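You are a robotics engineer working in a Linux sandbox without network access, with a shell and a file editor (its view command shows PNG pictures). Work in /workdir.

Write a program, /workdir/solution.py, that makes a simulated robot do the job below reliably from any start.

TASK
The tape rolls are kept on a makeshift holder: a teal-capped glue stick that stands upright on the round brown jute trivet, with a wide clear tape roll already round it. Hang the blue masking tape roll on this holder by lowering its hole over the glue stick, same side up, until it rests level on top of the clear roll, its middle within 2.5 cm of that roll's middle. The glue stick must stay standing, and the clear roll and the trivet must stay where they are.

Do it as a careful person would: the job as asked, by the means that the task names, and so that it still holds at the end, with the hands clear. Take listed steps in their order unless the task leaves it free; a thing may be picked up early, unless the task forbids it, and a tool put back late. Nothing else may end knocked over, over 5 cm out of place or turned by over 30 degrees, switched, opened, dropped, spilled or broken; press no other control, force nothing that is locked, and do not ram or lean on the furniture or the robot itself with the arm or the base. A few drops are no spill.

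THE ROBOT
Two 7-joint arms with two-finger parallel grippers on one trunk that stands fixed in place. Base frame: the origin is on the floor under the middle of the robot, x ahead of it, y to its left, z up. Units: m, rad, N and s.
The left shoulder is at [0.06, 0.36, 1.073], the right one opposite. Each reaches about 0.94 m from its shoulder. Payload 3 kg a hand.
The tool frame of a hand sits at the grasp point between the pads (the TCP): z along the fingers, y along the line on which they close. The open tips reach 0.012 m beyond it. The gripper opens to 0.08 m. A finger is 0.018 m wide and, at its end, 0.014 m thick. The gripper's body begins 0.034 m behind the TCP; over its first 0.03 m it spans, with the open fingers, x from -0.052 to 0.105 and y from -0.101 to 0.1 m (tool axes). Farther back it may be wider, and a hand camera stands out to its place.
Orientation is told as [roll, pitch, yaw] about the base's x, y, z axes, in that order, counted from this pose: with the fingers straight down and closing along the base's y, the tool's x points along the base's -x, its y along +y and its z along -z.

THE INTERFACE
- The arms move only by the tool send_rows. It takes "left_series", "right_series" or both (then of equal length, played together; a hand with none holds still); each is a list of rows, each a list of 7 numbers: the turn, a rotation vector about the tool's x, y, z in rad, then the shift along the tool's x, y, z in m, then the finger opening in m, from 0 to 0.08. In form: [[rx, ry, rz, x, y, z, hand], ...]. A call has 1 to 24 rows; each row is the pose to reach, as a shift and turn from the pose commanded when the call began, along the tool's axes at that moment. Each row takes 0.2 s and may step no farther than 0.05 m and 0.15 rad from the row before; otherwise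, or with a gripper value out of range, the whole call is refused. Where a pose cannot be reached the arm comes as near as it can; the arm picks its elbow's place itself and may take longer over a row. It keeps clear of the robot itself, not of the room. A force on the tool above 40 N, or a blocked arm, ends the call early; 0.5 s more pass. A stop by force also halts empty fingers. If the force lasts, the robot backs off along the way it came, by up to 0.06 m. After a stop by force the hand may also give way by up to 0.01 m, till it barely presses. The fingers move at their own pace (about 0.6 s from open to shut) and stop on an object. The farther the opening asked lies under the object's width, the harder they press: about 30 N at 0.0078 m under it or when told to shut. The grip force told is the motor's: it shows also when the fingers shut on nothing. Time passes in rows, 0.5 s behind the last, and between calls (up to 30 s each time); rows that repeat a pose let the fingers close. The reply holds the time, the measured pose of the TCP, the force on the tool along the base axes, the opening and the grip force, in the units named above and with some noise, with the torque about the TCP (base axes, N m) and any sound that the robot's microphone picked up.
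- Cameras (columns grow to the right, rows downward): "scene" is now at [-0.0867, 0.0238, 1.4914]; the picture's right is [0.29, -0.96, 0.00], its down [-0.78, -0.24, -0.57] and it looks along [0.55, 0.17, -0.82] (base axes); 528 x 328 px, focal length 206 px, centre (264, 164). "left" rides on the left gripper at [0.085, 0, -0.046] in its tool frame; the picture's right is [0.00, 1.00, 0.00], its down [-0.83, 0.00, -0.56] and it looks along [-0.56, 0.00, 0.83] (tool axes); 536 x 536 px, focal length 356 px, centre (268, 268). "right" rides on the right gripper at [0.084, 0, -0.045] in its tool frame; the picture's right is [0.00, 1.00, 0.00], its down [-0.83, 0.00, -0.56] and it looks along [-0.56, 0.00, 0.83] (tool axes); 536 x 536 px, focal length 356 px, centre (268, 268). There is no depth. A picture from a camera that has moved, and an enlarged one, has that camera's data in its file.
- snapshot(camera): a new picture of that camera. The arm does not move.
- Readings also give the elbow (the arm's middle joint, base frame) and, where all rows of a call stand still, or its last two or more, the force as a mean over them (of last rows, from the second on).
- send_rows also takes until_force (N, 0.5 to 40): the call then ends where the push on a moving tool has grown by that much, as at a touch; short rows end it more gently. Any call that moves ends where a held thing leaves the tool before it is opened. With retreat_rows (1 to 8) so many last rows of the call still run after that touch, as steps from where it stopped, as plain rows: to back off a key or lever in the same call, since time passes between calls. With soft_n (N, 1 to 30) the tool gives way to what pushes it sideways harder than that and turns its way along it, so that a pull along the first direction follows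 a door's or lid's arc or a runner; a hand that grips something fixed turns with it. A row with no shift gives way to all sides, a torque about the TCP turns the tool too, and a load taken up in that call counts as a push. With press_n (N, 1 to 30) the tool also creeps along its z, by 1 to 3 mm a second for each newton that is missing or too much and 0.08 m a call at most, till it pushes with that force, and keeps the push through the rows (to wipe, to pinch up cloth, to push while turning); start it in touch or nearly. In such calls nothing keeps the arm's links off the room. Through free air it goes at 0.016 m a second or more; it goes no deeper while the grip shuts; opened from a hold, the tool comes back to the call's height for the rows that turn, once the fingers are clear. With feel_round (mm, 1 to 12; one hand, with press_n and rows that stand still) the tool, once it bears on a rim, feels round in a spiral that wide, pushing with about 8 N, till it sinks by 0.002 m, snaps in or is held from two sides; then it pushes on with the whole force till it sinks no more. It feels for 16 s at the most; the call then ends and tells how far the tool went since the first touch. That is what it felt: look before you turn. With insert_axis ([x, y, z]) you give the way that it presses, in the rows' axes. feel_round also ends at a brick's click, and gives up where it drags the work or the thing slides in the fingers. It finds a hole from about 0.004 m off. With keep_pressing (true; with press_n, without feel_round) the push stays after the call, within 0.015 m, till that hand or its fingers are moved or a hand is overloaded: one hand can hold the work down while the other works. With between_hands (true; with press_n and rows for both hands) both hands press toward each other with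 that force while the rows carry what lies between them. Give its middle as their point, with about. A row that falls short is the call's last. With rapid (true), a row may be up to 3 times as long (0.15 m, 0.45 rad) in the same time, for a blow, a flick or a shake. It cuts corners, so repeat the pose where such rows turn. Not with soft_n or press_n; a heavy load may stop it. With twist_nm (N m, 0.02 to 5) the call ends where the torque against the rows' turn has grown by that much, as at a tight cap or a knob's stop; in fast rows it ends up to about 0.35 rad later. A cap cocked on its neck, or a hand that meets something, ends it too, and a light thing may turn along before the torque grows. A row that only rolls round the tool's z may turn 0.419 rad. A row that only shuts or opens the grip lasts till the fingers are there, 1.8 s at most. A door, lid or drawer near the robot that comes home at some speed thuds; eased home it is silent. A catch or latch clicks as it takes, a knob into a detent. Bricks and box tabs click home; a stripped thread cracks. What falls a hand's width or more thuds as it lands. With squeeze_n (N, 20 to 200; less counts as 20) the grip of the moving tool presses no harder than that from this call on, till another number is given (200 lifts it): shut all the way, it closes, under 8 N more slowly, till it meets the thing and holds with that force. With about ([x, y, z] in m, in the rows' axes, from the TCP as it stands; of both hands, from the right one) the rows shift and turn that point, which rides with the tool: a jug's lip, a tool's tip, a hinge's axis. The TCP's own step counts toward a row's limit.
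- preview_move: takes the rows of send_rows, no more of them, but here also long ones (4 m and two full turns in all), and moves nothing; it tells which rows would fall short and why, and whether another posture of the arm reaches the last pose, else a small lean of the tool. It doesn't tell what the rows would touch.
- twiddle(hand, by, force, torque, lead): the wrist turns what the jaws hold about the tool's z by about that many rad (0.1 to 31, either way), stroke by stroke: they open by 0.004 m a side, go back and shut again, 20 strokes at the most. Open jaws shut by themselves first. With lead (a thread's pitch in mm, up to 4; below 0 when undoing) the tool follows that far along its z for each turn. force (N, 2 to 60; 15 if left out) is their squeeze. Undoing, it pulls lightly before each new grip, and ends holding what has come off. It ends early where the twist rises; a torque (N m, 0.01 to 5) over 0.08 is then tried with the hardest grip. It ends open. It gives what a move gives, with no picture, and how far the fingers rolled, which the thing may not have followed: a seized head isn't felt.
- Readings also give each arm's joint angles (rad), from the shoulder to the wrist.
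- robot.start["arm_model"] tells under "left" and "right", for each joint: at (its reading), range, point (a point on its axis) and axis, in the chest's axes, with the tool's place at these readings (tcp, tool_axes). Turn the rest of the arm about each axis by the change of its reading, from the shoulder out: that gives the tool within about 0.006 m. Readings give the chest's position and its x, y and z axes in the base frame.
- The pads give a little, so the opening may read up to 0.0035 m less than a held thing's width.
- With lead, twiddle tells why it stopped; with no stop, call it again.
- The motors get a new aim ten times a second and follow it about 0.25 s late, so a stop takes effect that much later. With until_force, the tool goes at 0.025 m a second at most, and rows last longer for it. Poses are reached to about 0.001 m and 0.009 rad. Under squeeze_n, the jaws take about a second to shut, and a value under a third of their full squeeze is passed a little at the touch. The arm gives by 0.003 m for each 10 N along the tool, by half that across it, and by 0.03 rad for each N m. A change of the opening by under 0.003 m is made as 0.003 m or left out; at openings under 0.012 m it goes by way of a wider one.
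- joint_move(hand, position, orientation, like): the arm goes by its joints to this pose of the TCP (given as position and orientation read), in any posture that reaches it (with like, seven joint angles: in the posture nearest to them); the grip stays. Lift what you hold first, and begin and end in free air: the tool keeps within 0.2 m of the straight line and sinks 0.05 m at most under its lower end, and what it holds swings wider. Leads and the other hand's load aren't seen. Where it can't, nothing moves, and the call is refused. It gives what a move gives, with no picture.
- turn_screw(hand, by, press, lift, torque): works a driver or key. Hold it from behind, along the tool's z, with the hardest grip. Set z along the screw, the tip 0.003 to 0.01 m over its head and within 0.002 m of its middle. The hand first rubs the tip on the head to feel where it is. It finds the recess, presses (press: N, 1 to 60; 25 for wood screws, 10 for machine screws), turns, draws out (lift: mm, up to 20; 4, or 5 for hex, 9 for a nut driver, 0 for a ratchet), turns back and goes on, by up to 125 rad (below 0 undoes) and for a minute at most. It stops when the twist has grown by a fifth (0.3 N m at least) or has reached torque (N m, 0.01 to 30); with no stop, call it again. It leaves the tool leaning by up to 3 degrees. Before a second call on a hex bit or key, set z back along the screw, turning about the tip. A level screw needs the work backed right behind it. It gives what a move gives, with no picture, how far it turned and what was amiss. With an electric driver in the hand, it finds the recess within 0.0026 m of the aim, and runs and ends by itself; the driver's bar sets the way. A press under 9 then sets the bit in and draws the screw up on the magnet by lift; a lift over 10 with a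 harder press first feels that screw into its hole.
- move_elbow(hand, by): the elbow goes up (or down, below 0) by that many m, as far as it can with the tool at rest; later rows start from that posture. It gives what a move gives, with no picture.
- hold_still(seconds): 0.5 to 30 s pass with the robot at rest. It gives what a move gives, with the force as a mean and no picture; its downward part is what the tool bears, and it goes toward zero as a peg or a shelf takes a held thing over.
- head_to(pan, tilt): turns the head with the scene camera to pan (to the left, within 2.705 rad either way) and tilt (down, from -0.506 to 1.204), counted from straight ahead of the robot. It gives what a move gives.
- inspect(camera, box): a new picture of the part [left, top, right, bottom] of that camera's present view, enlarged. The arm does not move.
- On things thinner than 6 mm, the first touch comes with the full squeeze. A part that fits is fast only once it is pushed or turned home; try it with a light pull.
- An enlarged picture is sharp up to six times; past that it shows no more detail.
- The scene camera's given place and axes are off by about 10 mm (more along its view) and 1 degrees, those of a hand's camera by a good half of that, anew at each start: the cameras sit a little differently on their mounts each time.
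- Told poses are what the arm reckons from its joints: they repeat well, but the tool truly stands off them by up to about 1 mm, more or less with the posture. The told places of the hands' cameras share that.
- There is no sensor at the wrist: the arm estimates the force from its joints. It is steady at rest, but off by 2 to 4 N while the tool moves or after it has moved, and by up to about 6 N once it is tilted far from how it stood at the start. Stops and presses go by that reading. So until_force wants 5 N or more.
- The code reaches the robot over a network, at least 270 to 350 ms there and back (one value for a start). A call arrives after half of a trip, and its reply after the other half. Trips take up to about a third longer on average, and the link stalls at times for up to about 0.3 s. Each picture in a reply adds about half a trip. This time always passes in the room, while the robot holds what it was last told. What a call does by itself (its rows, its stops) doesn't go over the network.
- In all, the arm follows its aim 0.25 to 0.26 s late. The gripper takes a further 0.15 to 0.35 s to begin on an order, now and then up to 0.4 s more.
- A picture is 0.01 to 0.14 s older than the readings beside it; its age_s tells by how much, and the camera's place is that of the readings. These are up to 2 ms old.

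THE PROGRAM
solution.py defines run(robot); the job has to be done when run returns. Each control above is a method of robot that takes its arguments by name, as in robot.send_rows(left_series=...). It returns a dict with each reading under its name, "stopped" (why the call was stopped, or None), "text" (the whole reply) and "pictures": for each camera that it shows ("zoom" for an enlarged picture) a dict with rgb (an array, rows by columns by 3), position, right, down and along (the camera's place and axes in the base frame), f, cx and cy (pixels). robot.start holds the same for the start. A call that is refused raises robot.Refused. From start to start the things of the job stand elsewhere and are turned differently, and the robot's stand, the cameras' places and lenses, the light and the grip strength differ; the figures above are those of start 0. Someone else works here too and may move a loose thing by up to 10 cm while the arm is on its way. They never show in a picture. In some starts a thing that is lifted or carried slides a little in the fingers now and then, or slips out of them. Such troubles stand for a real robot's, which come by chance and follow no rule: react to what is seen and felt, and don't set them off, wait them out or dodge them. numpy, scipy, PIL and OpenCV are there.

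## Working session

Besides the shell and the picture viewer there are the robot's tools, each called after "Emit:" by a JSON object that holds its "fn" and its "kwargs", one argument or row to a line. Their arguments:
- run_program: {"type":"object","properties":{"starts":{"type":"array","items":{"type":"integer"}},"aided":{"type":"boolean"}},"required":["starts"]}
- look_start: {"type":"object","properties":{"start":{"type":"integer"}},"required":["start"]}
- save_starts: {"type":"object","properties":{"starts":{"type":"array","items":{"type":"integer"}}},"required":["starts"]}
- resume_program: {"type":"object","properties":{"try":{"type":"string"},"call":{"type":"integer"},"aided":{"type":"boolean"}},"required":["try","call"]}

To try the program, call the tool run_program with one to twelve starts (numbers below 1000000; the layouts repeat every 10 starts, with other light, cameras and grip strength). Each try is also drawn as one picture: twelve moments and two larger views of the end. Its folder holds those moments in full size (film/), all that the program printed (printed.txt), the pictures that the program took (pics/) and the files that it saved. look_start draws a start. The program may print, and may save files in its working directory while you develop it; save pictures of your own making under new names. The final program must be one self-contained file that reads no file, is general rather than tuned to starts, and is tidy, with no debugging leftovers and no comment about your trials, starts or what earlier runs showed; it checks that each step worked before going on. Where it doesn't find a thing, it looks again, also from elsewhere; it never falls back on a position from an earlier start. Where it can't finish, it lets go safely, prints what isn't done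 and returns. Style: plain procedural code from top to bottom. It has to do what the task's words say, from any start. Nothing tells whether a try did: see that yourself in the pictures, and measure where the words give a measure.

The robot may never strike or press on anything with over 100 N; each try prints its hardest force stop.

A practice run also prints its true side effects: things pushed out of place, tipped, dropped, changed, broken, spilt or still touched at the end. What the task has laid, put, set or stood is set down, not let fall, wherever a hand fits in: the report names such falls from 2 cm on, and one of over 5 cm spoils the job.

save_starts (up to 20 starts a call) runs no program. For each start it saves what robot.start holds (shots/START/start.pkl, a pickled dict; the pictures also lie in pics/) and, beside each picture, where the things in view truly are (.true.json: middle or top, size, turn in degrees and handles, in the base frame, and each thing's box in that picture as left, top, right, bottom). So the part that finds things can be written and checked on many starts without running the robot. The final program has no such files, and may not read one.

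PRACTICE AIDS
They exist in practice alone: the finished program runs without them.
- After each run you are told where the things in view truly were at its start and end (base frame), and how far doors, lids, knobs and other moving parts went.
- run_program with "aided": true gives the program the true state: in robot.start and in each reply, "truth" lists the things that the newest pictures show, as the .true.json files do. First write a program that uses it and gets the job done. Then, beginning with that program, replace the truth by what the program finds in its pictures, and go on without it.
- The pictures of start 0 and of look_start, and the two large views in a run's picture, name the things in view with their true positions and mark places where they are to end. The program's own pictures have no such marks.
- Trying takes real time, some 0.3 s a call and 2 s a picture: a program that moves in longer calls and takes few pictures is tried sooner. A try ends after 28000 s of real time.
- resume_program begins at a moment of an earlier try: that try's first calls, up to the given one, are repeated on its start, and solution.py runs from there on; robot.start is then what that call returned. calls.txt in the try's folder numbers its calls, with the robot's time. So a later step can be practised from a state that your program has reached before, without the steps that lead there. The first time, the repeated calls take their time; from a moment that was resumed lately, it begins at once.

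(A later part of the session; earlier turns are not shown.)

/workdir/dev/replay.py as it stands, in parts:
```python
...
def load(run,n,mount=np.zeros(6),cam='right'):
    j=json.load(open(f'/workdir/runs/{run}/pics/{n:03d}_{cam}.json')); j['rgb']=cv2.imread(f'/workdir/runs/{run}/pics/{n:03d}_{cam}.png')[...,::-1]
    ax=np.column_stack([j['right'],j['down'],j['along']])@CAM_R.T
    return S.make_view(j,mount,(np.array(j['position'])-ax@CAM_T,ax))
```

```bash
cd /workdir && cat -n dev/src.py | sed -n 380,800p
```

```text
   380	            break
   381	    return not arm["now"]["stopped"] and np.linalg.norm(hand_pose(arm, hand)[0] - position) < 0.006
   382	
   383	
   384	def in_reach(arm, position, axes):
   385	    return "fall short" not in arm["robot"].preview_move(right_series=rows_to(arm, position, axes)[-1:])["text"]
   386	
   387	
   388	def overhead(arm, position):
   389	    """The point at travel height to and from which a place is reached: right above it, but in front of the mat."""
   390	    return np.array([min(position[0], arm["mat"] - BEFORE_MAT), position[1], arm["travel height"]])
   391	
   392	
   393	def drawn_out(arm, position):
   394	    """The point low over the table to which a roll under the mat is drawn before it is lifted."""
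   395	    return np.r_[overhead(arm, position)[:2], position[2] + 0.015]
   396	
   397	
   398	def rise(arm):
   399	    """Goes up to travel height, with a held roll not before it is out from under the mat."""
   400	    position, axes = hand_pose(arm)
   401	    goal = overhead(arm, position)
   402	    if goal[2] - position[2] < 0.004:
   403	        return True
   404	    if holding(arm) and apart(position, goal) > 0.01 and not move(arm, drawn_out(arm, position), axes, step=0.015):
   405	        return False
   406	    return move(arm, goal, axes, step=0.02)
   407	
   408	
   409	def grip(arm, opening):
   410	    arm["opening"] = opening
   411	    arm["now"] = arm["robot"].send_rows(right_series=[[0, 0, 0, 0, 0, 0, opening]] * 2)
   412	
   413	
   414	def let_go(arm):
   415	    grip(arm, min(arm["now"]["right_gripper_width"] + 0.008, 0.08))
   416	
   417	
   418	def holding(arm):
   419	    return arm["opening"] == 0 and arm["now"]["right_gripper_width"] > 0.01
   420	
   421	
   422	def look(arm):
   423	    return make_view(arm["robot"].snapshot(camera="right")["pictures"]["right"], arm["mount"], hand_pose(arm))
   424	
   425	
   426	def look_from(arm, position, axes):
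   427	    if not any(rise(arm) for _ in range(2)):
   428	        raise RuntimeError("the hand cannot rise")
   429	    move(arm, position, axes)
   430	    return look(arm)
   431	
   432	
   433	def look_at(arm, place, behind, aside, above):
   434	    axes = leaning_axes(place)
   435	    right = axes[:, 1]
   436	    return look_from(arm, place - behind * np.cross(UP, right) + aside * right + above * UP, axes)
   437	
   438	
   439	# ---------------------------------------------------------------- finding the things
   440	
   441	def measure_holder(arm, cap):
   442	    """Measures the holder from close by, or gives None. There the pads show against the table and tell the mount."""
   443	    for aside in (0.02, 0.07, -0.03):
   444	        view = look_at(arm, cap, 0.13, aside, 0.07)
   445	        if not arm["mount"].any():
   446	            view["mount"] = see_mount(view, arm["now"]["right_gripper_width"])
   447	        holder = None if view["mount"] is None else see_holder(view)
   448	        if holder:
   449	            arm["mount"], arm["travel height"] = view["mount"], holder["table"] + TRAVEL_HEIGHT
   450	            return holder
   451	    return None
   452	
   453	
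   454	def find_holder(arm, known):
   455	    """Makes sure that the holder stands where it was last seen; otherwise searches the table for it."""
   456	    if known and any(cap_in_place(look_at(arm, known["cap"], 0.13, aside, 0.07), known) for aside in (0.02, 0.07)):
   457	        return known
   458	    for position in LOOK_OUTS:
   459	        rough = see_holder(look_from(arm, position, leaning_axes(position)))
   460	        holder = measure_holder(arm, rough["cap"]) if rough else None
   461	        if holder:
   462	            return holder
   463	    raise RuntimeError("the glue stick is not seen standing in the clear roll on the trivet")
   464	
   465	
   466	def measure_roll(arm, holder, top):
   467	    """Measures the blue roll from close by, following it if it lies off the place given, or gives None."""
   468	    for _ in range(4):
   469	        if not 0.01 < top[2] - holder["table"] < 0.13:
   470	            break
   471	        view = look_at(arm, top, 0.08, 0.015, 0.13)
   472	        arm["mat"] = see_mat(view, top, holder["table"])
   473	        roll = see_roll(view, top)
   474	        if roll is None or np.linalg.norm(roll[0] - top) < 0.02:
   475	            return roll
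   476	        top = roll[0]
   477	    return None
   478	
   479	
   480	def find_roll(arm, holder, near):
   481	    """Looks for the blue roll near the place given, if any, and then all over the table."""
   482	    roll = None if near is None else measure_roll(arm, holder, near)
   483	    if roll:
   484	        return roll
   485	    for position in LOOK_OUTS:
   486	        view = look_from(arm, position, leaning_axes(position))
   487	        rough = see_standing(view, holder["table"]) or see_roll(view)
   488	        roll = rough if rough is None or stands(rough, holder["table"]) else measure_roll(arm, holder, rough[0])
   489	        if roll:
   490	            return roll
   491	    raise RuntimeError("the blue roll is not to be found")
   492	
   493	
   494	def is_overturned(arm, roll):
   495	    """Whether the roll under the camera is seen to lie with the other side up than when it was first seen."""
   496	    pixels = project(look(arm), circle(roll[0], ROLL_RADIUS + 0.008, 36))
   497	    box = np.r_[pixels.min(0), pixels.max(0)].astype(int).tolist()
   498	    picture = arm["robot"].inspect(camera="right", box=box)["pictures"]["zoom"]
   499	    winding = see_winding(make_view(picture, arm["mount"], hand_pose(arm)), roll[0])
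   500	    arm["winding"] = arm["winding"] or winding
   501	    return winding * arm["winding"] < 0
   502	
   503	
   504	def see_held(arm, view):
   505	    """The roll as it is seen in the fingers, or None. Notes its place in the tool frame."""
   506	    position, axes = view["tool"]
   507	    expected = position + axes @ arm["held"][0]
   508	    roll = see_roll(view, expected, axes @ arm["held"][1]) if holding(arm) else None
   509	    if roll is None or np.linalg.norm(roll[0] - expected) > 0.03:
   510	        return None
   511	    arm["held"] = (roll[0] - position) @ axes, roll[1] @ axes
   512	    return roll
   513	
   514	
   515	# ---------------------------------------------------------------- the steps of the job
   516	
   517	def room_for_hand(arm, holder, position, axes, opening):
   518	    """How near the hand comes to table, mat and holder on its way down to a pose and back up."""
   519	    corners = [overhead(arm, position), position, drawn_out(arm, position), overhead(arm, position)]
   520	    way = np.linspace(corners[:-1], corners[1:], 20).reshape(-1, 3)
   521	    points = (way[:, None] + hand_points(opening) @ axes.T).reshape(-1, 3)
   522	    return min(points[:, 2].min() - holder["table"], gap_to_mat(points, arm["mat"], holder["table"]),
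   523	               gap(points, holder["cap"], CAP_RADIUS), gap(points, holder["rim"], CLEAR_RADIUS),
   524	               gap(points, holder["trivet"], TRIVET_RADIUS))
   525	
   526	
   527	def pinch_point(roll, axes, side):
   528	    """Where the TCP goes to pinch the roll's wall on the tool's right (side 1) or left (side -1)."""
   529	    top, normal = roll
   530	    return top - GRIP_DEPTH * normal + axes @ [0, side * (ROLL_RADIUS + ROLL_BORE) / 2, -PAD_MIDDLE]
   531	
   532	
   533	def choose_grasp(arm, roll, holder):
   534	    """Approach point, position, axes and opening for a pinch that is in reach and has room, or None."""
   535	    for opening, margin in ((WIDE_OPENING, 0.005), (NARROW_OPENING, 0.002)):
   536	        for turn, side in product((0.0, -0.4, 0.4, -0.8, 0.7, -1.2), (1, -1)):
   537	            axes = leaning_axes(*roll, turn)
   538	            position = pinch_point(roll, axes, side)
   539	            if room_for_hand(arm, holder, position, axes, opening) > margin and in_reach(arm, position, axes):
   540	                return position + 0.35 * (overhead(arm, position) - position), position, axes, opening
   541	    return None
   542	
   543	
   544	def draw_nearer(arm, roll, holder):
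   545	    """Drags a roll that lies too far back for a grasp toward the robot, with the fingertips on its near side."""
   546	    top, axes = roll[0], leaning_axes(roll[0])
   547	    back = 0.05 * np.cross(axes[:, 1], UP)
   548	    touch = top + back + 0.012 * UP
   549	    arm["opening"] = 0.012
   550	    if not (off_holder(top, holder) and off_holder(top + back, holder) and in_reach(arm, touch, axes)
   551	            and room_for_hand(arm, holder, touch, axes, arm["opening"]) > 0.002):
   552	        raise RuntimeError("the hand cannot get at the blue roll")
   553	    if move(arm, overhead(arm, touch), axes) and move(arm, touch + 0.01 * UP, axes):
   554	        move(arm, touch - 0.005 * UP, axes, step=0.003, until_force=5)
   555	        move(arm, hand_pose(arm)[0] - 0.004 * UP, axes)
   556	        move(arm, hand_pose(arm)[0] + back, axes, step=0.012)
   557	
   558	
   559	def pick_up(arm, roll, grasp):
   560	    """Takes the roll by its wall and lifts it. False if it has moved meanwhile or does not stay in the fingers."""
   561	    approach, position, axes, arm["opening"] = grasp
   562	    if not (move(arm, overhead(arm, approach), axes) and move(arm, approach, axes)):
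   563	        return False
   564	    seen = see_roll(look(arm), *roll)
   565	    if seen is None or apart(seen[0], roll[0]) > 0.005 or not move(arm, position, axes, step=0.01, until_force=8):
   566	        return False
   567	    grip(arm, 0.0)
   568	    arm["held"] = (roll[0] - position) @ axes, roll[1] @ axes
   569	    return holding(arm) and rise(arm) and see_held(arm, look(arm)) is not None
   570	
   571	
   572	def carrying_pose(arm, top, normal=UP):
   573	    """The tool pose that brings the middle of the held roll's top face to the point given, facing that way."""
   574	    axes = leaning_axes(top, normal)
   575	    axes = Rotation.from_rotvec(np.cross(axes @ arm["held"][1], normal)).as_matrix() @ axes
   576	    return top - axes @ arm["held"][0], axes
   577	
   578	
   579	def choose_seat(arm, holder):
   580	    """The place on the clear roll that leaves most room between the opened hand and the stick; None if too little."""
   581	    outline = hand_points(NARROW_OPENING)
   582	    seats = circle(holder["rim"] + ROLL_HEIGHT * UP, SIDESTEP, 72)
   583	    poses = [carrying_pose(arm, seat) for seat in seats]
   584	    room = [gap(position + outline @ axes.T, holder["cap"], CAP_RADIUS) for position, axes in poses]
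   585	    return seats[np.argmax(room)] if max(room) > 0.002 else None
   586	
   587	
   588	def line_up(arm, holder, height):
   589	    """Brings the roll to a height over its seat until it is seen there, level. Gives the seat, or None."""
   590	    seat = choose_seat(arm, holder)
   591	    for _ in range(4):
   592	        if seat is None or not move(arm, *carrying_pose(arm, seat + height * UP), step=0.025):
   593	            break
   594	        view = look(arm)
   595	        roll = see_held(arm, view)
   596	        if roll is None or (height == OVER_STICK and not cap_in_place(view, holder)):
   597	            break
   598	        seat = choose_seat(arm, holder)
   599	        if seat is not None and np.linalg.norm(roll[0] - seat - height * UP) < 0.003 and tilt(roll[1]) < 3:
   600	            return seat
   601	    return None
   602	
   603	
   604	def put_on_holder(arm, holder):
   605	    """Lowers the roll over the stick, and lets go only once it is felt and seen to rest on the clear roll."""
   606	    seat = None if line_up(arm, holder, OVER_STICK) is None else line_up(arm, holder, OVER_SEAT)
   607	    if seat is None:
   608	        return False
   609	    for slack in (0.003, 0.004, 0.005, 0.006):
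   610	        move(arm, *carrying_pose(arm, seat - 2 * slack * UP), step=0.003, until_force=5)
   611	        roll = see_held(arm, look(arm))
   612	        if roll is None:
   613	            break
   614	        if arm["now"]["stopped"] and roll[0][2] - seat[2] < slack and hangs_well(roll, holder):
   615	            let_go(arm)
   616	            return True
   617	    return False
   618	
   619	
   620	def set_down(arm, top, normal=UP):
   621	    """Brings the held roll over a place on the table, turns it to face that way, lowers it and lets go."""
   622	    position, axes = carrying_pose(arm, top, normal)
   623	    above = overhead(arm, position)
   624	    if not (rise(arm) and move(arm, above, hand_pose(arm)[1]) and move(arm, above, axes)
   625	            and move(arm, position + 0.02 * UP, axes)):
   626	        return False
   627	    for _ in range(3):
   628	        move(arm, position - 0.015 * UP, axes, step=0.003, until_force=6)
   629	        if hand_pose(arm)[0][2] < position[2] + 0.005:
   630	            break
   631	    let_go(arm)
   632	    return True
   633	
   634	
   635	def lay_flat(arm, holder, roll):
   636	    """Takes a roll that stands on its rim by the face given, and lays it down with that face up."""
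   637	    for _ in range(3):
   638	        axes = leaning_axes(*roll)
   639	        position = pinch_point(roll, axes, np.sign(axes[2, 1]))
   640	        approach = position + 0.05 * roll[1]
   641	        if min(room_for_hand(arm, holder, at, axes, WIDE_OPENING) for at in (approach, position)) < 0.005:
   642	            raise RuntimeError("the hand cannot get at the blue roll, which stands on its rim")
   643	        if pick_up(arm, roll, (approach, position, axes, WIDE_OPENING)):
   644	            set_down(arm, arm["resting place"])
   645	            return
   646	        roll = see_roll(look(arm), *roll)
   647	        if roll is None or not stands(roll, holder["table"]):
   648	            return
   649	
   650	
   651	def turn_over(arm, holder):
   652	    """Stands the held roll on its rim and lays it down from its other face."""
   653	    middle = np.r_[(holder["trivet"] + TURNING_PLACE)[:2], holder["table"] + ROLL_RADIUS]
   654	    face = np.sign(arm["held"][0][1]) * leaning_axes(middle)[:, 1]
   655	    arm["resting place"] = resting_place(middle, holder)
   656	    if not set_down(arm, middle + ROLL_HEIGHT / 2 * face, face):
   657	        return
   658	    position, axes = hand_pose(arm)
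   659	    high = position + 0.13 * UP
   660	    way_round = [(position + 0.04 * face, axes), (high + 0.04 * face, axes), (high, leaning_axes(middle)),
   661	                 (high - 0.06 * face, leaning_axes(middle, -face))]
   662	    if all(move(arm, *pose, step=0.02) for pose in way_round):
   663	        lay_flat(arm, holder, (middle - ROLL_HEIGHT / 2 * face, -face))
   664	
   665	
   666	def resting_place(top, holder):
   667	    """The place on the table at a point, or beside it where the holder is too near."""
   668	    away = max(0.16 - apart(top, holder["trivet"]), 0) * unit((top - holder["trivet"])[:2])
   669	    return np.r_[top[:2] + away, holder["table"] + ROLL_HEIGHT]
   670	
   671	
   672	def off_holder(top, holder):
   673	    return apart(top, holder["trivet"]) > ROLL_RADIUS + TRIVET_RADIUS
   674	
   675	
   676	def hangs_well(roll, holder):
   677	    top, normal = roll
   678	    seat = holder["rim"] + ROLL_HEIGHT * UP
   679	    return apart(top, seat) < 0.02 and abs(top[2] - seat[2]) < 0.006 and tilt(normal) < 5
   680	
   681	
   682	def hang_roll(arm):
   683	    """Looks at holder and roll, and does what is still lacking, until the roll is seen to hang on the holder."""
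   684	    if not move(arm, LEFT_PARKING, hand_pose(arm, "left")[1], hand="left"):
   685	        raise RuntimeError("the left hand cannot get out of the way")
   686	    holder = near = None
   687	    for attempt in range(ATTEMPTS + 1):
   688	        holder = find_holder(arm, holder)
   689	        if holding(arm):
   690	            near = arm["resting place"] = resting_place(arm["resting place"], holder)
   691	            set_down(arm, near)
   692	            continue
   693	        roll = find_roll(arm, holder, near)
   694	        standing, near = stands(roll, holder["table"]), roll[0]
   695	        overturned = not standing and is_overturned(arm, roll)
   696	        if hangs_well(roll, holder) and not overturned:
   697	            return
   698	        if attempt == ATTEMPTS:
   699	            break
   700	        if off_holder(near, holder) or "resting place" not in arm:
   701	            arm["resting place"] = resting_place(overhead(arm, near), holder)
   702	        if standing:
   703	            lay_flat(arm, holder, roll)
   704	            near = arm["resting place"]
   705	            continue
   706	        grasp = choose_grasp(arm, roll, holder)
   707	        if grasp is None:
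   708	            draw_nearer(arm, roll, holder)
   709	        elif not pick_up(arm, roll, grasp):
   710	            continue
   711	        elif overturned:
   712	            turn_over(arm, holder)
   713	            near = arm["resting place"]
   714	        elif put_on_holder(arm, holder):
   715	            near = holder["rim"] + ROLL_HEIGHT * UP
   716	    raise RuntimeError(f"{ATTEMPTS} attempts have failed")
   717	
   718	
   719	def run(robot):
   720	    arm = {"robot": robot, "now": robot.start, "opening": 0.08, "mount": np.zeros(6),
   721	           "travel height": 0.0, "mat": np.inf, "winding": 0}
   722	    try:
   723	        hang_roll(arm)
   724	        print("Done: the blue roll rests level on the clear roll, round the standing glue stick.")
   725	    except (RuntimeError, robot.Refused) as reason:
   726	        print(f"Not done: the blue roll is not seen to hang on the holder, for {reason}.")
   727	    if holding(arm):
   728	        set_down(arm, arm["resting place"])
   729	    if rise(arm):
   730	        move(arm, LOOK_OUTS[0], leaning_axes(LOOK_OUTS[0]))
```

```bash
cd /workdir && ls runs | tail -30; cat dev/trace.py; echo ------; cat dev/prelude5.py; echo -----; cat dev/prelude4.py; echo ----; diff solution.py dev/src.py
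```

```text
010_start11
010_start3
011_start0
011_start1
011_start3
011_start4
011_start5
012_start23
012_start24
012_start25
012_start26
012_start27
012_start28
012_start29
012_start30
012_start31
012_start32
013_start31
014_start0
015_start0
016_start0
016_start1
016_start6
017_start13
017_start14
017_start15
017_start2
017_start8
018_start13
019_start8


# ---- practice tracing
import pickle as _pk
_T = []; _V = []; _Z = []
def _fmt(x):
    if isinstance(x, np.ndarray): return '' if x.ndim > 1 else str(np.round(x, 4).tolist())
    if isinstance(x, dict): return '' if 'rgb' in x or 'robot' in x else '{' + ' '.join(f'{k}={_fmt(v)}' for k, v in x.items()) + '}'
    if isinstance(x, (tuple, list)): return '(' + ' '.join(_fmt(v) for v in x) + ')'
    if isinstance(x, float): return '%.4f' % x
    return str(x)
def _wrap(name):
    f = globals()[name]
    def g(*a, **k):
        r = f(*a, **k); extra = ''
        if name in ('move', 'grip'):
            n = a[0]['now']; extra = f" goal {_fmt(a[1])} t={n['time']} at {n['right_position']} w={n['right_gripper_width']} F={n['right_ft_force']} {n['stopped'] or ''}"
        if name == 'look': _V.append(r); extra = f' #{len(_V) - 1}'
        if name == 'see_winding': _Z.append((dict(a[0], rgb=a[0]['rgb'].astype(np.float16)), a[1], r))
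        if name == 'cap_in_place': extra = _fmt(a[1]['cap'])
        if name == 'see_held': extra = _fmt(a[0]['held'])
        _T.append(f'{name} -> {_fmt(r)}{extra}')
        return r
    globals()[name] = g
for _n in 'move grip look see_mount see_mat see_roll see_holder cap_in_place see_held choose_grasp draw_nearer choose_seat in_reach pick_up line_up put_on_holder set_down turn_over lay_flat see_standing see_winding is_overturned hangs_well'.split(): _wrap(_n)
_run = run
def run(robot):
    try: _run(robot)
    finally:
        open('trace.txt', 'w').write('\n'.join(_T) + '\n')
        _pk.dump([dict(v, rgb=v['rgb'].astype(np.float16)) for v in _V], open('views.pkl', 'wb'))
        _pk.dump(_Z, open('zooms.pkl', 'wb'))
------


# ---- practice harness: a roll taken for overturned on the holder; a roll left standing at some angle
_real = run; _turn = turn_over; _over = is_overturned; _put = put_on_holder; _n = {'turns': 0, 'puts': 0}
def turn_over(arm, holder):
    _turn(arm, holder); _n['turns'] += 1
def is_overturned(arm, roll):
    r = _over(arm, roll); print('winding', _Z[-1][2], 'at', roll[0].round(3))
    return r or (_n['k'] is None and _n['turns'] == 0 and roll[0][2] > 0.82)
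def put_on_holder(arm, holder):
    _n['puts'] += 1
    if _n['k'] is None or _n['puts'] > 1: return _put(arm, holder)
    az, dx, dy = _n['k']
    middle = np.r_[(holder["trivet"] + [dx, dy, 0])[:2], holder["table"] + ROLL_RADIUS]
    face = Rotation.from_rotvec(az * UP).apply(-leaning_axes(middle)[:, 1])
    print('stood', set_down(arm, middle + ROLL_HEIGHT / 2 * face, face), middle.round(3), face.round(2))
    p, a = hand_pose(arm); move(arm, p + 0.04 * face, a, step=.02); move(arm, p + 0.04 * face + 0.13 * UP, a); move(arm, p + 0.13 * UP, leaning_axes(middle))
    _T.append('===== stood')
    return False
def run(robot):
    p = robot.start['right_position']
    table = {(0.6319,-0.2552,1.0228): None, (0.6352,-0.2861,0.9612): (-0.6, -0.05, -0.27), (0.6087,-0.2777,0.9809): (-1.2, -0.1, -0.3),
             (0.5379,-0.2357,1.0147): (0.25, -0.03, -0.3), (0.5233,-0.1776,1.0252): (-1.55, -0.12, -0.25)}
    _n['k'] = table[min(table, key=lambda q: np.linalg.norm(np.array(q) - p))]; print('case', _n['k'])
    _real(robot)
-----


# ---- practice harness: has the roll turned over twice, by lying about the first winding until it has been turned once
_turn = turn_over; _over = is_overturned; _n = {'turns': 0, 'first': None}
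def turn_over(arm, holder):
    _turn(arm, holder); _n['turns'] += 1
def is_overturned(arm, roll):
    r = _over(arm, roll); print('winding', _Z[-1][2], 'turns', _n['turns'])
    return r or _n['turns'] == 0
----
731,738d730
< 
< def run(robot):
<     arm = {"robot": robot, "now": robot.start, "opening": 0.0, "mount": np.zeros(6), "travel height": 0.91, "mat": np.inf}
<     def say(t): print(t, arm['now']['right_position'], arm['now']['right_joint angles'], arm['now']['right_elbow'])
<     say('start'); p, a = hand_pose(arm); low = np.r_[p[:2], 0.785]
<     print(robot.preview_move(right_series=rows_to(arm, low, a))['text'][:900])
<     arm['now'] = robot.move_elbow(hand='right', by=0.3); say('elbow'); print(arm['now']['text'][:300])
<     print(robot.preview_move(right_series=rows_to(arm, low, a))['text'][:600])
```

```bash
cd /workdir && cut -c1-220 runs/017_start2/trace.txt | tail -120
```

```text
move -> True goal [0.8402, -0.1898, 0.7799] t=79.2 at [0.8402, -0.1891, 0.7796] w=0.04 F=[1.1, 1.7, 1.7] 
grip -> None goal 0.0000 t=81.0 at [0.8402, -0.1891, 0.7796] w=0.0171 F=[2.0, 1.2, 2.2] 
move -> True goal [0.8368, -0.1891, 0.9087] t=83.3 at [0.8367, -0.1902, 0.9087] w=0.0171 F=[2.0, 0.6, -1.4] 
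look ->  #19
see_roll -> ([0.8322, -0.1441, 0.9142] [0.0062, 0.0013, 1.0])
see_held -> ([0.8322, -0.1441, 0.9142] [0.0062, 0.0013, 1.0])([0.0049, -0.0463, -0.0029] [0.7006, -0.0019, -0.7135])
pick_up -> True
choose_seat -> [0.7775, 0.0901, 0.8367]
move -> True goal [0.795, 0.0472, 0.9081] t=86.8 at [0.7946, 0.0472, 0.9081] w=0.0166 F=[2.0, -0.6, -2.0] 
look ->  #20
see_roll -> ([0.7767, 0.0896, 0.913] [-0.0213, -0.0081, 0.9997])
see_held -> ([0.7767, 0.0896, 0.913] [-0.0213, -0.0081, 0.9997])([0.0042, -0.0461, -0.0027] [0.6891, -0.0027, -0.7247])
cap_in_place -> True[0.7789, 0.0991, 0.8627]
choose_seat -> [0.7783, 0.09, 0.8367]
line_up -> [0.7783, 0.09, 0.8367]
choose_seat -> [0.7783, 0.09, 0.8367]
move -> True goal [0.796, 0.0475, 0.8457] t=89.3 at [0.7961, 0.0479, 0.8457] w=0.0166 F=[1.3, 0.9, -1.1] 
look ->  #21
see_roll -> ([0.7787, 0.0899, 0.8511] [0.0107, 0.0032, 0.9999])
see_held -> ([0.7787, 0.0899, 0.8511] [0.0107, 0.0032, 0.9999])([0.0045, -0.0455, -0.0031] [0.6941, -0.0008, -0.7199])
choose_seat -> [0.7783, 0.09, 0.8367]
line_up -> [0.7783, 0.09, 0.8367]
move -> False goal [0.7959, 0.048, 0.8253] t=92.2 at [0.7957, 0.0486, 0.834] w=0.0166 F=[0.6, 2.3, 0.6] stopped in row 7 (right hand): the force on the tool changed by as much as was asked; the commanded pose now lies on
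look ->  #22
see_roll -> ([0.7786, 0.0905, 0.8392] [-0.003, 0.0083, 1.0])
see_held -> ([0.7786, 0.0905, 0.8392] [-0.003, 0.0083, 1.0])([0.0045, -0.0452, -0.0028] [0.6915, -0.0088, -0.7223])
hangs_well -> True
grip -> None goal 0.0246 t=94.5 at [0.7958, 0.0485, 0.8341] w=0.0246 F=[0.6, 2.4, 0.7] 
put_on_holder -> True
move -> True goal [0.7958, 0.0485, 0.9087] t=96.2 at [0.7954, 0.0479, 0.9083] w=0.0246 F=[1.8, 1.0, -0.3] 
move -> True goal [0.6689, 0.0269, 0.9327] t=97.9 at [0.6692, 0.0256, 0.9323] w=0.0246 F=[0.6, 1.6, 0.0] 
look ->  #23
cap_in_place -> True[0.7784, 0.0991, 0.8627]
move -> True goal [0.7125, 0.0521, 0.9667] t=99.9 at [0.7123, 0.0523, 0.9662] w=0.0246 F=[0.1, 1.1, -0.8] 
look ->  #24
see_mat -> 0.9395
see_roll -> ([0.7778, 0.0899, 0.8378] [0.0151, 0.0018, 0.9999])
look ->  #25
see_winding -> 1.0000
is_overturned -> False
hangs_well -> True
in_reach -> True
choose_grasp -> ([0.7947, 0.0461, 0.8593] [0.7947, 0.0461, 0.8327]  0.0270)
move -> True goal [0.7947, 0.0461, 0.9087] t=105.9 at [0.795, 0.0465, 0.9101] w=0.0277 F=[-0.4, 1.8, 0.1] 
move -> True goal [0.7947, 0.0461, 0.8593] t=107.3 at [0.795, 0.0462, 0.8589] w=0.0277 F=[1.9, 1.4, -1.3] 
look ->  #26
see_roll -> ([0.779, 0.0901, 0.8383] [0.0135, -0.0032, 0.9999])
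move -> True goal [0.7947, 0.0461, 0.8327] t=109.8 at [0.7941, 0.0461, 0.8326] w=0.0277 F=[1.5, 0.7, 1.9] 
grip -> None goal 0.0000 t=111.5 at [0.7941, 0.0461, 0.8328] w=0.0176 F=[1.6, 1.4, 1.0] 
move -> True goal [0.7941, 0.0461, 0.9087] t=113.2 at [0.7933, 0.0454, 0.9078] w=0.0176 F=[1.0, 0.4, -1.7] 
look ->  #27
see_roll -> ([0.7764, 0.0877, 0.9143] [0.011, -0.003, 0.9999])
see_held -> ([0.7764, 0.0877, 0.9143] [0.011, -0.003, 0.9999])([0.0056, -0.0456, -0.0035] [0.6975, 0.0065, -0.7166])
pick_up -> True
move -> False goal [0.7386, -0.1603, 0.9087] t=116.1 at [0.7387, -0.1601, 0.9086] w=0.0 F=[2.1, 2.5, 1.2] stopped in row 7 (right hand): the held thing left the tool; the commanded pose is now the measured one
set_down -> False
turn_over -> None
move -> True goal [0.6685, 0.0269, 0.9327] t=118.1 at [0.6689, 0.0262, 0.933] w=0.0 F=[2.9, 0.9, -0.7] 
look ->  #28
cap_in_place -> True[0.7787, 0.0983, 0.8627]
move -> True goal [0.6316, -0.1974, 0.9137] t=121.0 at [0.632, -0.1966, 0.9134] w=0.0 F=[1.8, 1.8, -0.7] 
look ->  #29
see_mat -> inf
see_roll -> ([0.7229, -0.103, 0.7847] [0.0117, -0.0031, 0.9999])
move -> True goal [0.6484, -0.1358, 0.9147] t=123.1 at [0.6491, -0.1357, 0.9145] w=0.0 F=[2.0, 1.2, 1.0] 
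look ->  #30
see_mat -> inf
see_roll -> ([0.723, -0.1032, 0.7846] [0.0125, -0.0068, 0.9999])
look ->  #31
see_winding -> 1.0000
is_overturned -> False
hangs_well -> False
in_reach -> True
choose_grasp -> ([0.7312, -0.1495, 0.8246] [0.7312, -0.1495, 0.7793]  0.0400)
move -> True goal [0.7312, -0.1495, 0.9087] t=126.8 at [0.7305, -0.1486, 0.9085] w=0.04 F=[1.1, 1.3, 0.8] 
move -> True goal [0.7312, -0.1495, 0.8246] t=128.3 at [0.7315, -0.15, 0.8248] w=0.04 F=[1.3, 1.2, 1.4] 
look ->  #32
see_roll -> ([0.7237, -0.1029, 0.7856] [0.0089, -0.001, 1.0])
move -> True goal [0.7312, -0.1495, 0.7793] t=131.6 at [0.7313, -0.1491, 0.778] w=0.04 F=[0.2, 0.8, 0.4] 
grip -> None goal 0.0000 t=133.2 at [0.7313, -0.1491, 0.7781] w=0.0194 F=[0.9, 0.7, 1.0] 
move -> True goal [0.7313, -0.1491, 0.9087] t=135.5 at [0.7306, -0.1495, 0.9091] w=0.0194 F=[-0.1, 1.8, -0.2] 
look ->  #33
see_roll -> ([0.7209, -0.1051, 0.9171] [0.0073, -0.0032, 1.0])
see_held -> ([0.7209, -0.1051, 0.9171] [0.0073, -0.0032, 1.0])([0.0056, -0.0454, -0.0055] [0.7043, 0.0019, -0.7099])
pick_up -> True
choose_seat -> [0.7768, 0.0903, 0.8367]
move -> True goal [0.7952, 0.0487, 0.9059] t=139.0 at [0.7951, 0.048, 0.9067] w=0.0194 F=[1.3, 0.4, -0.9] 
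look ->  #34
see_roll -> ([0.7774, 0.0903, 0.9145] [0.004, -0.001, 1.0])
see_held -> ([0.7774, 0.0903, 0.9145] [0.004, -0.001, 1.0])([0.0061, -0.0459, -0.0049] [0.7084, 0.0004, -0.7058])
cap_in_place -> True[0.7788, 0.0992, 0.8627]
choose_seat -> [0.776, 0.0905, 0.8367]
line_up -> [0.776, 0.0905, 0.8367]
choose_seat -> [0.776, 0.0905, 0.8367]
move -> True goal [0.794, 0.0483, 0.843] t=141.4 at [0.7937, 0.0486, 0.8428] w=0.0194 F=[1.7, 1.1, -0.3] 
look ->  #35
see_roll -> ([0.7753, 0.0906, 0.8504] [-0.0009, 0.0057, 1.0])
see_held -> ([0.7753, 0.0906, 0.8504] [-0.0009, 0.0057, 1.0])([0.0058, -0.0459, -0.0049] [0.7079, -0.0063, -0.7063])
choose_seat -> [0.776, 0.0905, 0.8367]
line_up -> [0.776, 0.0905, 0.8367]
move -> False goal [0.7942, 0.0485, 0.8228] t=144.5 at [0.7945, 0.0488, 0.8307] w=0.0194 F=[2.3, 2.2, -0.4] stopped in row 7 (right hand): the force on the tool changed by as much as was asked; the commanded pose now lie
look ->  #36
see_roll -> ([0.7763, 0.0907, 0.8387] [0.0025, -0.0051, 1.0])
see_held -> ([0.7763, 0.0907, 0.8387] [0.0025, -0.0051, 1.0])([0.006, -0.0458, -0.0047] [0.7083, -0.0056, -0.7058])
hangs_well -> True
grip -> None goal 0.0274 t=146.8 at [0.7945, 0.0487, 0.8308] w=0.0274 F=[1.4, 1.8, 0.0] 
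put_on_holder -> True
move -> True goal [0.7945, 0.0487, 0.9087] t=148.4 at [0.7934, 0.0485, 0.9087] w=0.0274 F=[2.6, 1.8, 0.8] 
move -> True goal [0.6689, 0.027, 0.9327] t=150.1 at [0.6713, 0.0265, 0.9328] w=0.0274 F=[2.3, 2.2, 0.0] 
look ->  #37
cap_in_place -> True[0.7783, 0.0988, 0.8627]
move -> True goal [0.7125, 0.0521, 0.9667] t=152.0 at [0.7099, 0.0523, 0.9652] w=0.0274 F=[-0.9, 2.9, 0.1] 
look ->  #38
see_mat -> 0.9398
see_roll -> ([0.7749, 0.0907, 0.8378] [0.0124, -0.0002, 0.9999])
look ->  #39
see_winding -> 1.0000
is_overturned -> False
hangs_well -> True
move -> True goal [0.64, -0.06, 1.02] t=155.6 at [0.6409, -0.0587, 1.0198] w=0.0274 F=[1.8, 2.4, -0.1] 
```

```bash
cd /workdir && grep -n -B12 -A14 "===== stood" runs/017_start15/trace.txt | cut -c1-260; cat runs/017_start15/printed.txt; echo; grep -n -B8 -A8 "===== stood" runs/017_start8/trace.txt | cut -c1-260;  echo; grep -n -B8 -A8 "===== stood" runs/017_start13/trace.txt | cut -c1-260; cat runs/018_start13/printed.txt; cat runs/019_start8/printed.txt
```

```text
61-move -> True goal [0.7193, -0.0917, 0.7797] t=42.9 at [0.7188, -0.0915, 0.7799] w=0.04 F=[-0.2, -2.6, -3.8] 
62-grip -> None goal 0.0000 t=44.6 at [0.7188, -0.0916, 0.78] w=0.0193 F=[0.6, -2.9, -3.5] 
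63-move -> True goal [0.7188, -0.0916, 0.9083] t=46.8 at [0.7188, -0.0921, 0.9074] w=0.0193 F=[0.8, -2.1, -3.3] 
64-look ->  #12
65-see_roll -> ([0.7061, -0.0458, 0.9115] [-0.0103, 0.0169, 0.9998])
66-see_held -> ([0.7061, -0.0458, 0.9115] [-0.0103, 0.0169, 0.9998])([0.0045, -0.048, -0.0017] [0.6985, -0.0142, -0.7155])
67-pick_up -> True
68-move -> False goal [0.7764, -0.1813, 0.9083] t=50.2 at [0.7769, -0.1812, 0.908] w=0.0 F=[1.9, -2.4, -2.6] stopped in row 4 (right hand): the held thing left the tool; the commanded pose is now the measured one
69-set_down -> False
70-move -> False goal [0.7636, -0.1435, 0.908] t=51.1 at [0.7736, -0.1704, 0.908] w=0.0 F=[2.3, -2.1, -2.1] stopped in row 1 (right hand): the held thing left the tool; the commanded pose is now the measured one
71-move -> True goal [0.7636, -0.1435, 1.038] t=53.5 at [0.7634, -0.1428, 1.038] w=0.0 F=[-0.5, -0.5, -2.2] 
72-move -> True goal [0.7769, -0.1812, 1.038] t=54.7 at [0.777, -0.1811, 1.0383] w=0.0 F=[2.4, -0.7, -2.3] 
73:===== stood
74-move -> True goal [0.6683, 0.0288, 0.9323] t=57.2 at [0.6678, 0.0279, 0.9313] w=0.0 F=[0.9, -0.2, -2.3] 
75-look ->  #13
76-cap_in_place -> True[0.7782, 0.1013, 0.8623]
77-move -> True goal [0.6352, -0.0851, 0.9144] t=59.3 at [0.6356, -0.0848, 0.9145] w=0.0 F=[2.9, 0.1, -3.4] 
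78-look ->  #14
79-see_mat -> inf
80-see_roll -> ([0.7683, -0.1331, 0.7846] [0.0035, 0.0087, 1.0])
81-move -> True goal [0.692, -0.1614, 0.9146] t=61.4 at [0.6917, -0.1606, 0.9146] w=0.0 F=[0.8, -0.4, -3.1] 
82-look ->  #15
83-see_mat -> inf
84-see_roll -> ([0.7677, -0.133, 0.7845] [0.0074, 0.0063, 1.0])
85-look ->  #16
86-see_winding -> 1.0000
87-is_overturned -> False
case (0.25, -0.03, -0.3)
winding 1.0 at [ 0.716 -0.139  0.785]
winding 1.0 at [ 0.707 -0.046  0.784]
stood False [ 0.748 -0.199  0.814] [-0.33  0.94  0.  ]
winding 1.0 at [ 0.768 -0.133  0.784]
winding 1.0 at [ 0.766 -0.134  0.785]
winding 1.0 at [ 0.766 -0.135  0.784]
winding 1.0 at [ 0.724 -0.079  0.784]
winding 1.0 at [0.776 0.093 0.838]
Done: the blue roll rests level on the clear roll, round the standing glue stick.

64-pick_up -> True
65-move -> True goal [0.6742, -0.1778, 0.9108] t=47.7 at [0.6738, -0.1774, 0.9109] w=0.0195 F=[0.5, 0.0, -1.1] 
66-move -> True goal [0.6742, -0.1778, 0.9108] t=52.7 at [0.6723, -0.1785, 0.911] w=0.0195 F=[2.7, -1.5, -4.7] 
67-move -> False goal [0.6742, -0.1778, 0.8711] t=53.8 at [0.6721, -0.1792, 0.9094] w=0.0195 F=[3.5, -0.8, -3.1] 
68-set_down -> False
69-move -> False goal [0.7111, -0.1705, 0.9094] t=54.9 at [0.6721, -0.1789, 0.9095] w=0.0195 F=[3.4, -0.7, -3.1] 
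70-move -> False goal [0.7111, -0.1705, 1.0394] t=55.9 at [0.6717, -0.1793, 0.9115] w=0.0195 F=[3.8, -1.3, -4.3] 
71-move -> True goal [0.6721, -0.1792, 1.0394] t=60.7 at [0.6722, -0.18, 1.0408] w=0.0195 F=[-0.3, 1.3, -0.8] 
72:===== stood
73-move -> True goal [0.6691, 0.0282, 0.9348] t=62.9 at [0.6694, 0.0288, 0.9337] w=0.0195 F=[1.2, 0.9, -0.5] 
74-look ->  #12
75-cap_in_place -> True[0.7788, 0.1006, 0.8648]
76-move -> True goal [0.6672, -0.2407, 0.9108] t=65.9 at [0.6686, -0.24, 0.912] w=0.0195 F=[0.2, -0.1, -2.2] 
77-move -> True goal [0.6672, -0.2407, 0.9108] t=67.3 at [0.6684, -0.2422, 0.9102] w=0.0195 F=[0.4, 0.2, -1.8] 
78-move -> False goal [0.6672, -0.2407, 0.8003] t=69.2 at [0.6678, -0.2403, 0.8269] w=0.0195 F=[0.3, 0.2, -0.6] 
79-set_down -> False
80-move -> True goal [0.6678, -0.2403, 0.9108] t=71.1 at [0.6671, -0.2406, 0.9104] w=0.0195 F=[1.1, 0.2, -1.9] 

43-move -> True goal [0.7288, -0.2317, 0.9118] t=40.4 at [0.7293, -0.2331, 0.9122] w=0.0174 F=[-0.5, 2.9, -1.9] 
44-move -> True goal [0.7288, -0.2317, 0.8722] t=41.7 at [0.7289, -0.2312, 0.8731] w=0.0174 F=[0.1, 3.2, -0.5] 
45-move -> False goal [0.7288, -0.2317, 0.8372] t=44.4 at [0.7286, -0.2316, 0.8509] w=0.0174 F=[-1.0, 1.4, 0.8] stopped in row 10 (right hand): the force on the tool changed by as much as was asked; the commanded pose now lies on the row's line, as far along a
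46-grip -> None goal 0.0254 t=46.0 at [0.7284, -0.2316, 0.8509] w=0.0253 F=[0.2, 1.3, -0.6] 
47-set_down -> True
48-move -> True goal [0.7173, -0.1932, 0.8509] t=47.3 at [0.7177, -0.1934, 0.851] w=0.0253 F=[-0.1, 1.2, -0.1] 
49-move -> True goal [0.7173, -0.1932, 0.9809] t=49.0 at [0.7168, -0.1924, 0.9812] w=0.0253 F=[0.4, 1.7, 0.1] 
50-move -> True goal [0.7284, -0.2316, 0.9809] t=56.0 at [0.7286, -0.2323, 0.9808] w=0.0253 F=[-0.6, 1.8, 0.8] 
51:===== stood
52-move -> True goal [0.6181, -0.0194, 0.9358] t=58.2 at [0.6186, -0.0189, 0.9356] w=0.0253 F=[-0.3, 3.0, 0.3] 
53-look ->  #7
54-cap_in_place -> True[0.7292, 0.0506, 0.8658]
55-move -> True goal [0.6924, -0.1829, 0.9163] t=61.5 at [0.6925, -0.1816, 0.9161] w=0.0253 F=[0.2, 2.1, -1.4] 
56-look ->  #8
57-see_mat -> 0.8895
58-see_roll -> None
59-move -> True goal [0.64, -0.06, 1.02] t=64.1 at [0.6401, -0.0595, 1.0192] w=0.0253 F=[-0.9, 1.9, -0.3] 
start [0.6839, -0.2883, 0.9118] [0.71, 0.548, -0.752, 2.286, -0.649, -0.459, -2.278] [0.2601, -0.262, 1.3108]
right hand would fall short: row 4 (row 4: joint 6 at its end (1 is at the shoulder); short by 0.029 m and 0.0 rad; another posture of the arm reaches the last pose)
elbow [0.6839, -0.2884, 0.9117] [0.386, 0.44, -0.3, 2.347, -0.131, -0.405, -2.873] [0.26, -0.3051, 1.325]
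time: 90.6
left_position: [0.4796, 0.42, 1.0798]
left_orientation: [0.0, 0.0, 0.0]
left_ft_force: [-1.9, -1.8, -0.6]
left_torque: [0.13, -0.23, -0.04]
left_gripper_width: 0.0801
left_grasp_force: 0.1
left_joint angles: [0.063, -0.389, -0.19, 2.447, -0.082, 1.079, -0.077]
left_elbow: [0.0159, 0.3781,
right hand would fall short: row 4 (row 4: joint 6 at its end (1 is at the shoulder); short by 0.029 m and 0.0 rad; another posture of the arm reaches the last pose)
start [0.6687, -0.2422, 0.9101] [0.684, 0.482, -0.585, 2.353, -0.394, -0.445, -2.576] [0.25, -0.264, 1.321]
right hand would fall short: row 3, 4 (row 3: joint 6 at its end (1 is at the shoulder); short by 0.011 m and 0.0 rad; another posture of the arm reaches the last pose)
elbow [0.6684, -0.2419, 0.9099] [0.497, 0.436, -0.333, 2.374, -0.127, -0.426, -2.878] [0.2521, -0.2861, 1.3271]
time: 69.1
left_position: [0.4801, 0.4201, 1.08]
left_orientation: [0.0, 0.0, 0.0]
left_ft_force: [-1.6, -0.4, 1.2]
left_torque: [0.03, -0.15, -0.01]
left_gripper_width: 0.08
left_grasp_force: 0.1
left_joint angles: [-0.037, -0.382, -0.098, 2.445, -0.042, 1.077, -0.108]
left_elbow: [0.0179, 0.3669, 
right hand would fall short: row 3, 4 (row 3: joint 6 at its end (1 is at the shoulder); short by 0.013 m and 0.0 rad; another posture of the arm reaches the last pose)
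```

```bash
cd /workdir && ls dev; python3 - <<'E'
import pickle,glob
p=sorted(glob.glob('shots/*/start.pkl'))
print(p[:3])
s=pickle.load(open(p[0],'rb'))
import pprint
pprint.pprint(s['arm_model']['right'])
for q in p:
    s=pickle.load(open(q,'rb')); print(q, s['right_position'], s['right_joint angles'], s['right_elbow'], s.get('chest position'))
E
```

```text
clr.py
data.py
kin.py
lib.py
mont.py
overhead.pkl
pm.py
pp.py
prelude.py
prelude2.py
prelude3.py
prelude4.py
prelude5.py
replay.py
src.py
src_v2.py
src_v3.py
t1.py
t10.py
t11.py
t2.py
t3.py
t4.py
t5.py
t6.py
t7.py
t8.py
t9.py
trace.py
vis.py
wtest.py
['shots/0/start.pkl', 'shots/1/start.pkl', 'shots/10/start.pkl']
{'at': [0.16616, -0.27314, 0.15429, 2.45306, 0.05061, 0.95871, 0.28588],
 'axis': [[0.0, 0.0, 1.0],
          [-0.1655, 0.9862, 0.0],
          [-0.2661, -0.0446, 0.9629],
          [-0.3094, 0.95, -0.0415],
          [0.7855, 0.2308, -0.5742],
          [-0.2819, 0.9594, -0.0001],
          [0.0004, 0.0001, -1.0]],
 'point': [[0.06, -0.36, 0.0],
           [0.06, -0.36, 0.0],
           [-0.0241, -0.3741, 0.3043],
           [0.0512, -0.3486, 0.3263],
           [0.3971, -0.2426, 0.1732],
           [0.3971, -0.2426, 0.1732],
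           [0.4816, -0.2178, 0.0663]],
 'range': [[-2.86234, 2.86234],
           [-1.72788, 1.72788],
           [-2.86234, 2.86234],
           [0.10472, 3.03687],
           [-2.86234, 2.86234],
           [-0.57596, 3.12414],
           [-3.64774, 2.07694]],
 'slides': [False, False, False, False, False, False, False],
 'tcp': [0.4816, -0.2178, -0.0337],
 'tool_axes': [[-1.0, 0.0001, -0.0004],
               [0.0001, 1.0, 0.0001],
               [0.0004, 0.0001, -1.0]]}
shots/0/start.pkl [0.4816, -0.2178, 1.0393] [0.166, -0.274, 0.154, 2.454, 0.051, 0.958, 0.286] [0.051, -0.3489, 1.3991] [-0.0001, 0.0, 1.0731]
shots/1/start.pkl [0.5676, -0.2391, 1.0673] [0.145, -0.07, 0.089, 2.162, 0.005, 1.051, 0.227] [0.1181, -0.344, 1.394] [0.0001, 0.0001, 1.0731]
shots/10/start.pkl [0.6073, -0.2156, 1.0092] [0.162, 0.12, 0.098, 2.084, -0.016, 0.939, 0.269] [0.1772, -0.333, 1.377] [0.0001, -0.0001, 1.073]
shots/11/start.pkl [0.6138, -0.2327, 1.05] [0.148, 0.082, 0.08, 2.023, -0.007, 1.037, 0.232] [0.165, -0.338, 1.3811] [-0.0001, 0.0001, 1.0729]
shots/12/start.pkl [0.6156, -0.267, 1.0019] [0.126, 0.12, 0.04, 2.103, -0.005, 0.918, 0.171] [0.1779, -0.3419, 1.3771] [0.0001, 0.0, 1.073]
shots/13/start.pkl [0.4647, -0.2574, 1.0006] [0.117, -0.298, 0.133, 2.588, 0.051, 0.848, 0.208] [0.0441, -0.3509, 1.399] [0.0, -0.0, 1.0729]
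shots/14/start.pkl [0.5623, -0.2909, 1.0617] [0.08, -0.11, 0.056, 2.222, 0.007, 1.03, 0.129] [0.1071, -0.3519, 1.396] [0.0001, 0.0001, 1.0731]
shots/15/start.pkl [0.5659, -0.2801, 1.0587] [0.086, -0.091, 0.068, 2.21, 0.007, 1.025, 0.15] [0.113, -0.3503, 1.3952] [0.0001, 0.0002, 1.0728]
shots/16/start.pkl [0.5237, -0.1374, 1.0374] [0.354, -0.061, 0.093, 2.232, 0.007, 0.97, 0.443] [0.116, -0.331, 1.3932] [-0.0001, -0.0001, 1.073]
shots/17/start.pkl [0.6075, -0.2367, 1.0098] [0.131, 0.106, 0.093, 2.101, -0.012, 0.934, 0.23] [0.1732, -0.3371, 1.3789] [0.0001, 0.0001, 1.0731]
shots/18/start.pkl [0.5304, -0.178, 1.0503] [0.271, -0.105, 0.096, 2.248, 0.012, 0.998, 0.36] [0.104, -0.339, 1.3958] [-0.0, 0.0001, 1.0729]
shots/19/start.pkl [0.6547, -0.221, 0.9962] [0.15, 0.262, 0.086, 1.923, -0.028, 0.956, 0.248] [0.219, -0.329, 1.3572] [-0.0001, -0.0001, 1.073]
shots/2/start.pkl [0.6319, -0.2552, 1.0228] [0.14, 0.148, 0.044, 2.009, -0.007, 0.984, 0.187] [0.186, -0.3392, 1.373] [-0.0002, 0.0, 1.073]
shots/3/start.pkl [0.6352, -0.2861, 0.9612] [0.098, 0.225, 0.031, 2.075, -0.01, 0.841, 0.134] [0.2098, -0.3431, 1.363] [-0.0001, 0.0003, 1.0727]
shots/4/start.pkl [0.6087, -0.2777, 0.9809] [0.108, 0.127, 0.04, 2.154, -0.007, 0.86, 0.154] [0.1811, -0.3431, 1.376] [0.0, 0.0003, 1.073]
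shots/5/start.pkl [0.5379, -0.2357, 1.0147] [0.157, -0.091, 0.096, 2.33, 0.012, 0.902, 0.246] [0.111, -0.344, 1.395] [-0.0002, -0.0001, 1.0728]
shots/6/start.pkl [0.5198, -0.1992, 0.9746] [0.262, -0.047, 0.075, 2.396, 0.005, 0.792, 0.333] [0.124, -0.337, 1.3919] [0.0001, 0.0, 1.073]
shots/7/start.pkl [0.5295, -0.2956, 1.0096] [0.059, -0.141, 0.075, 2.403, 0.014, 0.878, 0.127] [0.096, -0.352, 1.3971] [-0.0, -0.0002, 1.073]
shots/8/start.pkl [0.5233, -0.1776, 1.0252] [0.279, -0.094, 0.094, 2.304, 0.01, 0.93, 0.365] [0.1081, -0.338, 1.395] [-0.0, 0.0, 1.0731]
shots/9/start.pkl [0.6069, -0.233, 1.0619] [0.141, 0.049, 0.089, 2.032, -0.005, 1.059, 0.232] [0.1559, -0.3391, 1.3849] [-0.0001, -0.0, 1.073]
```

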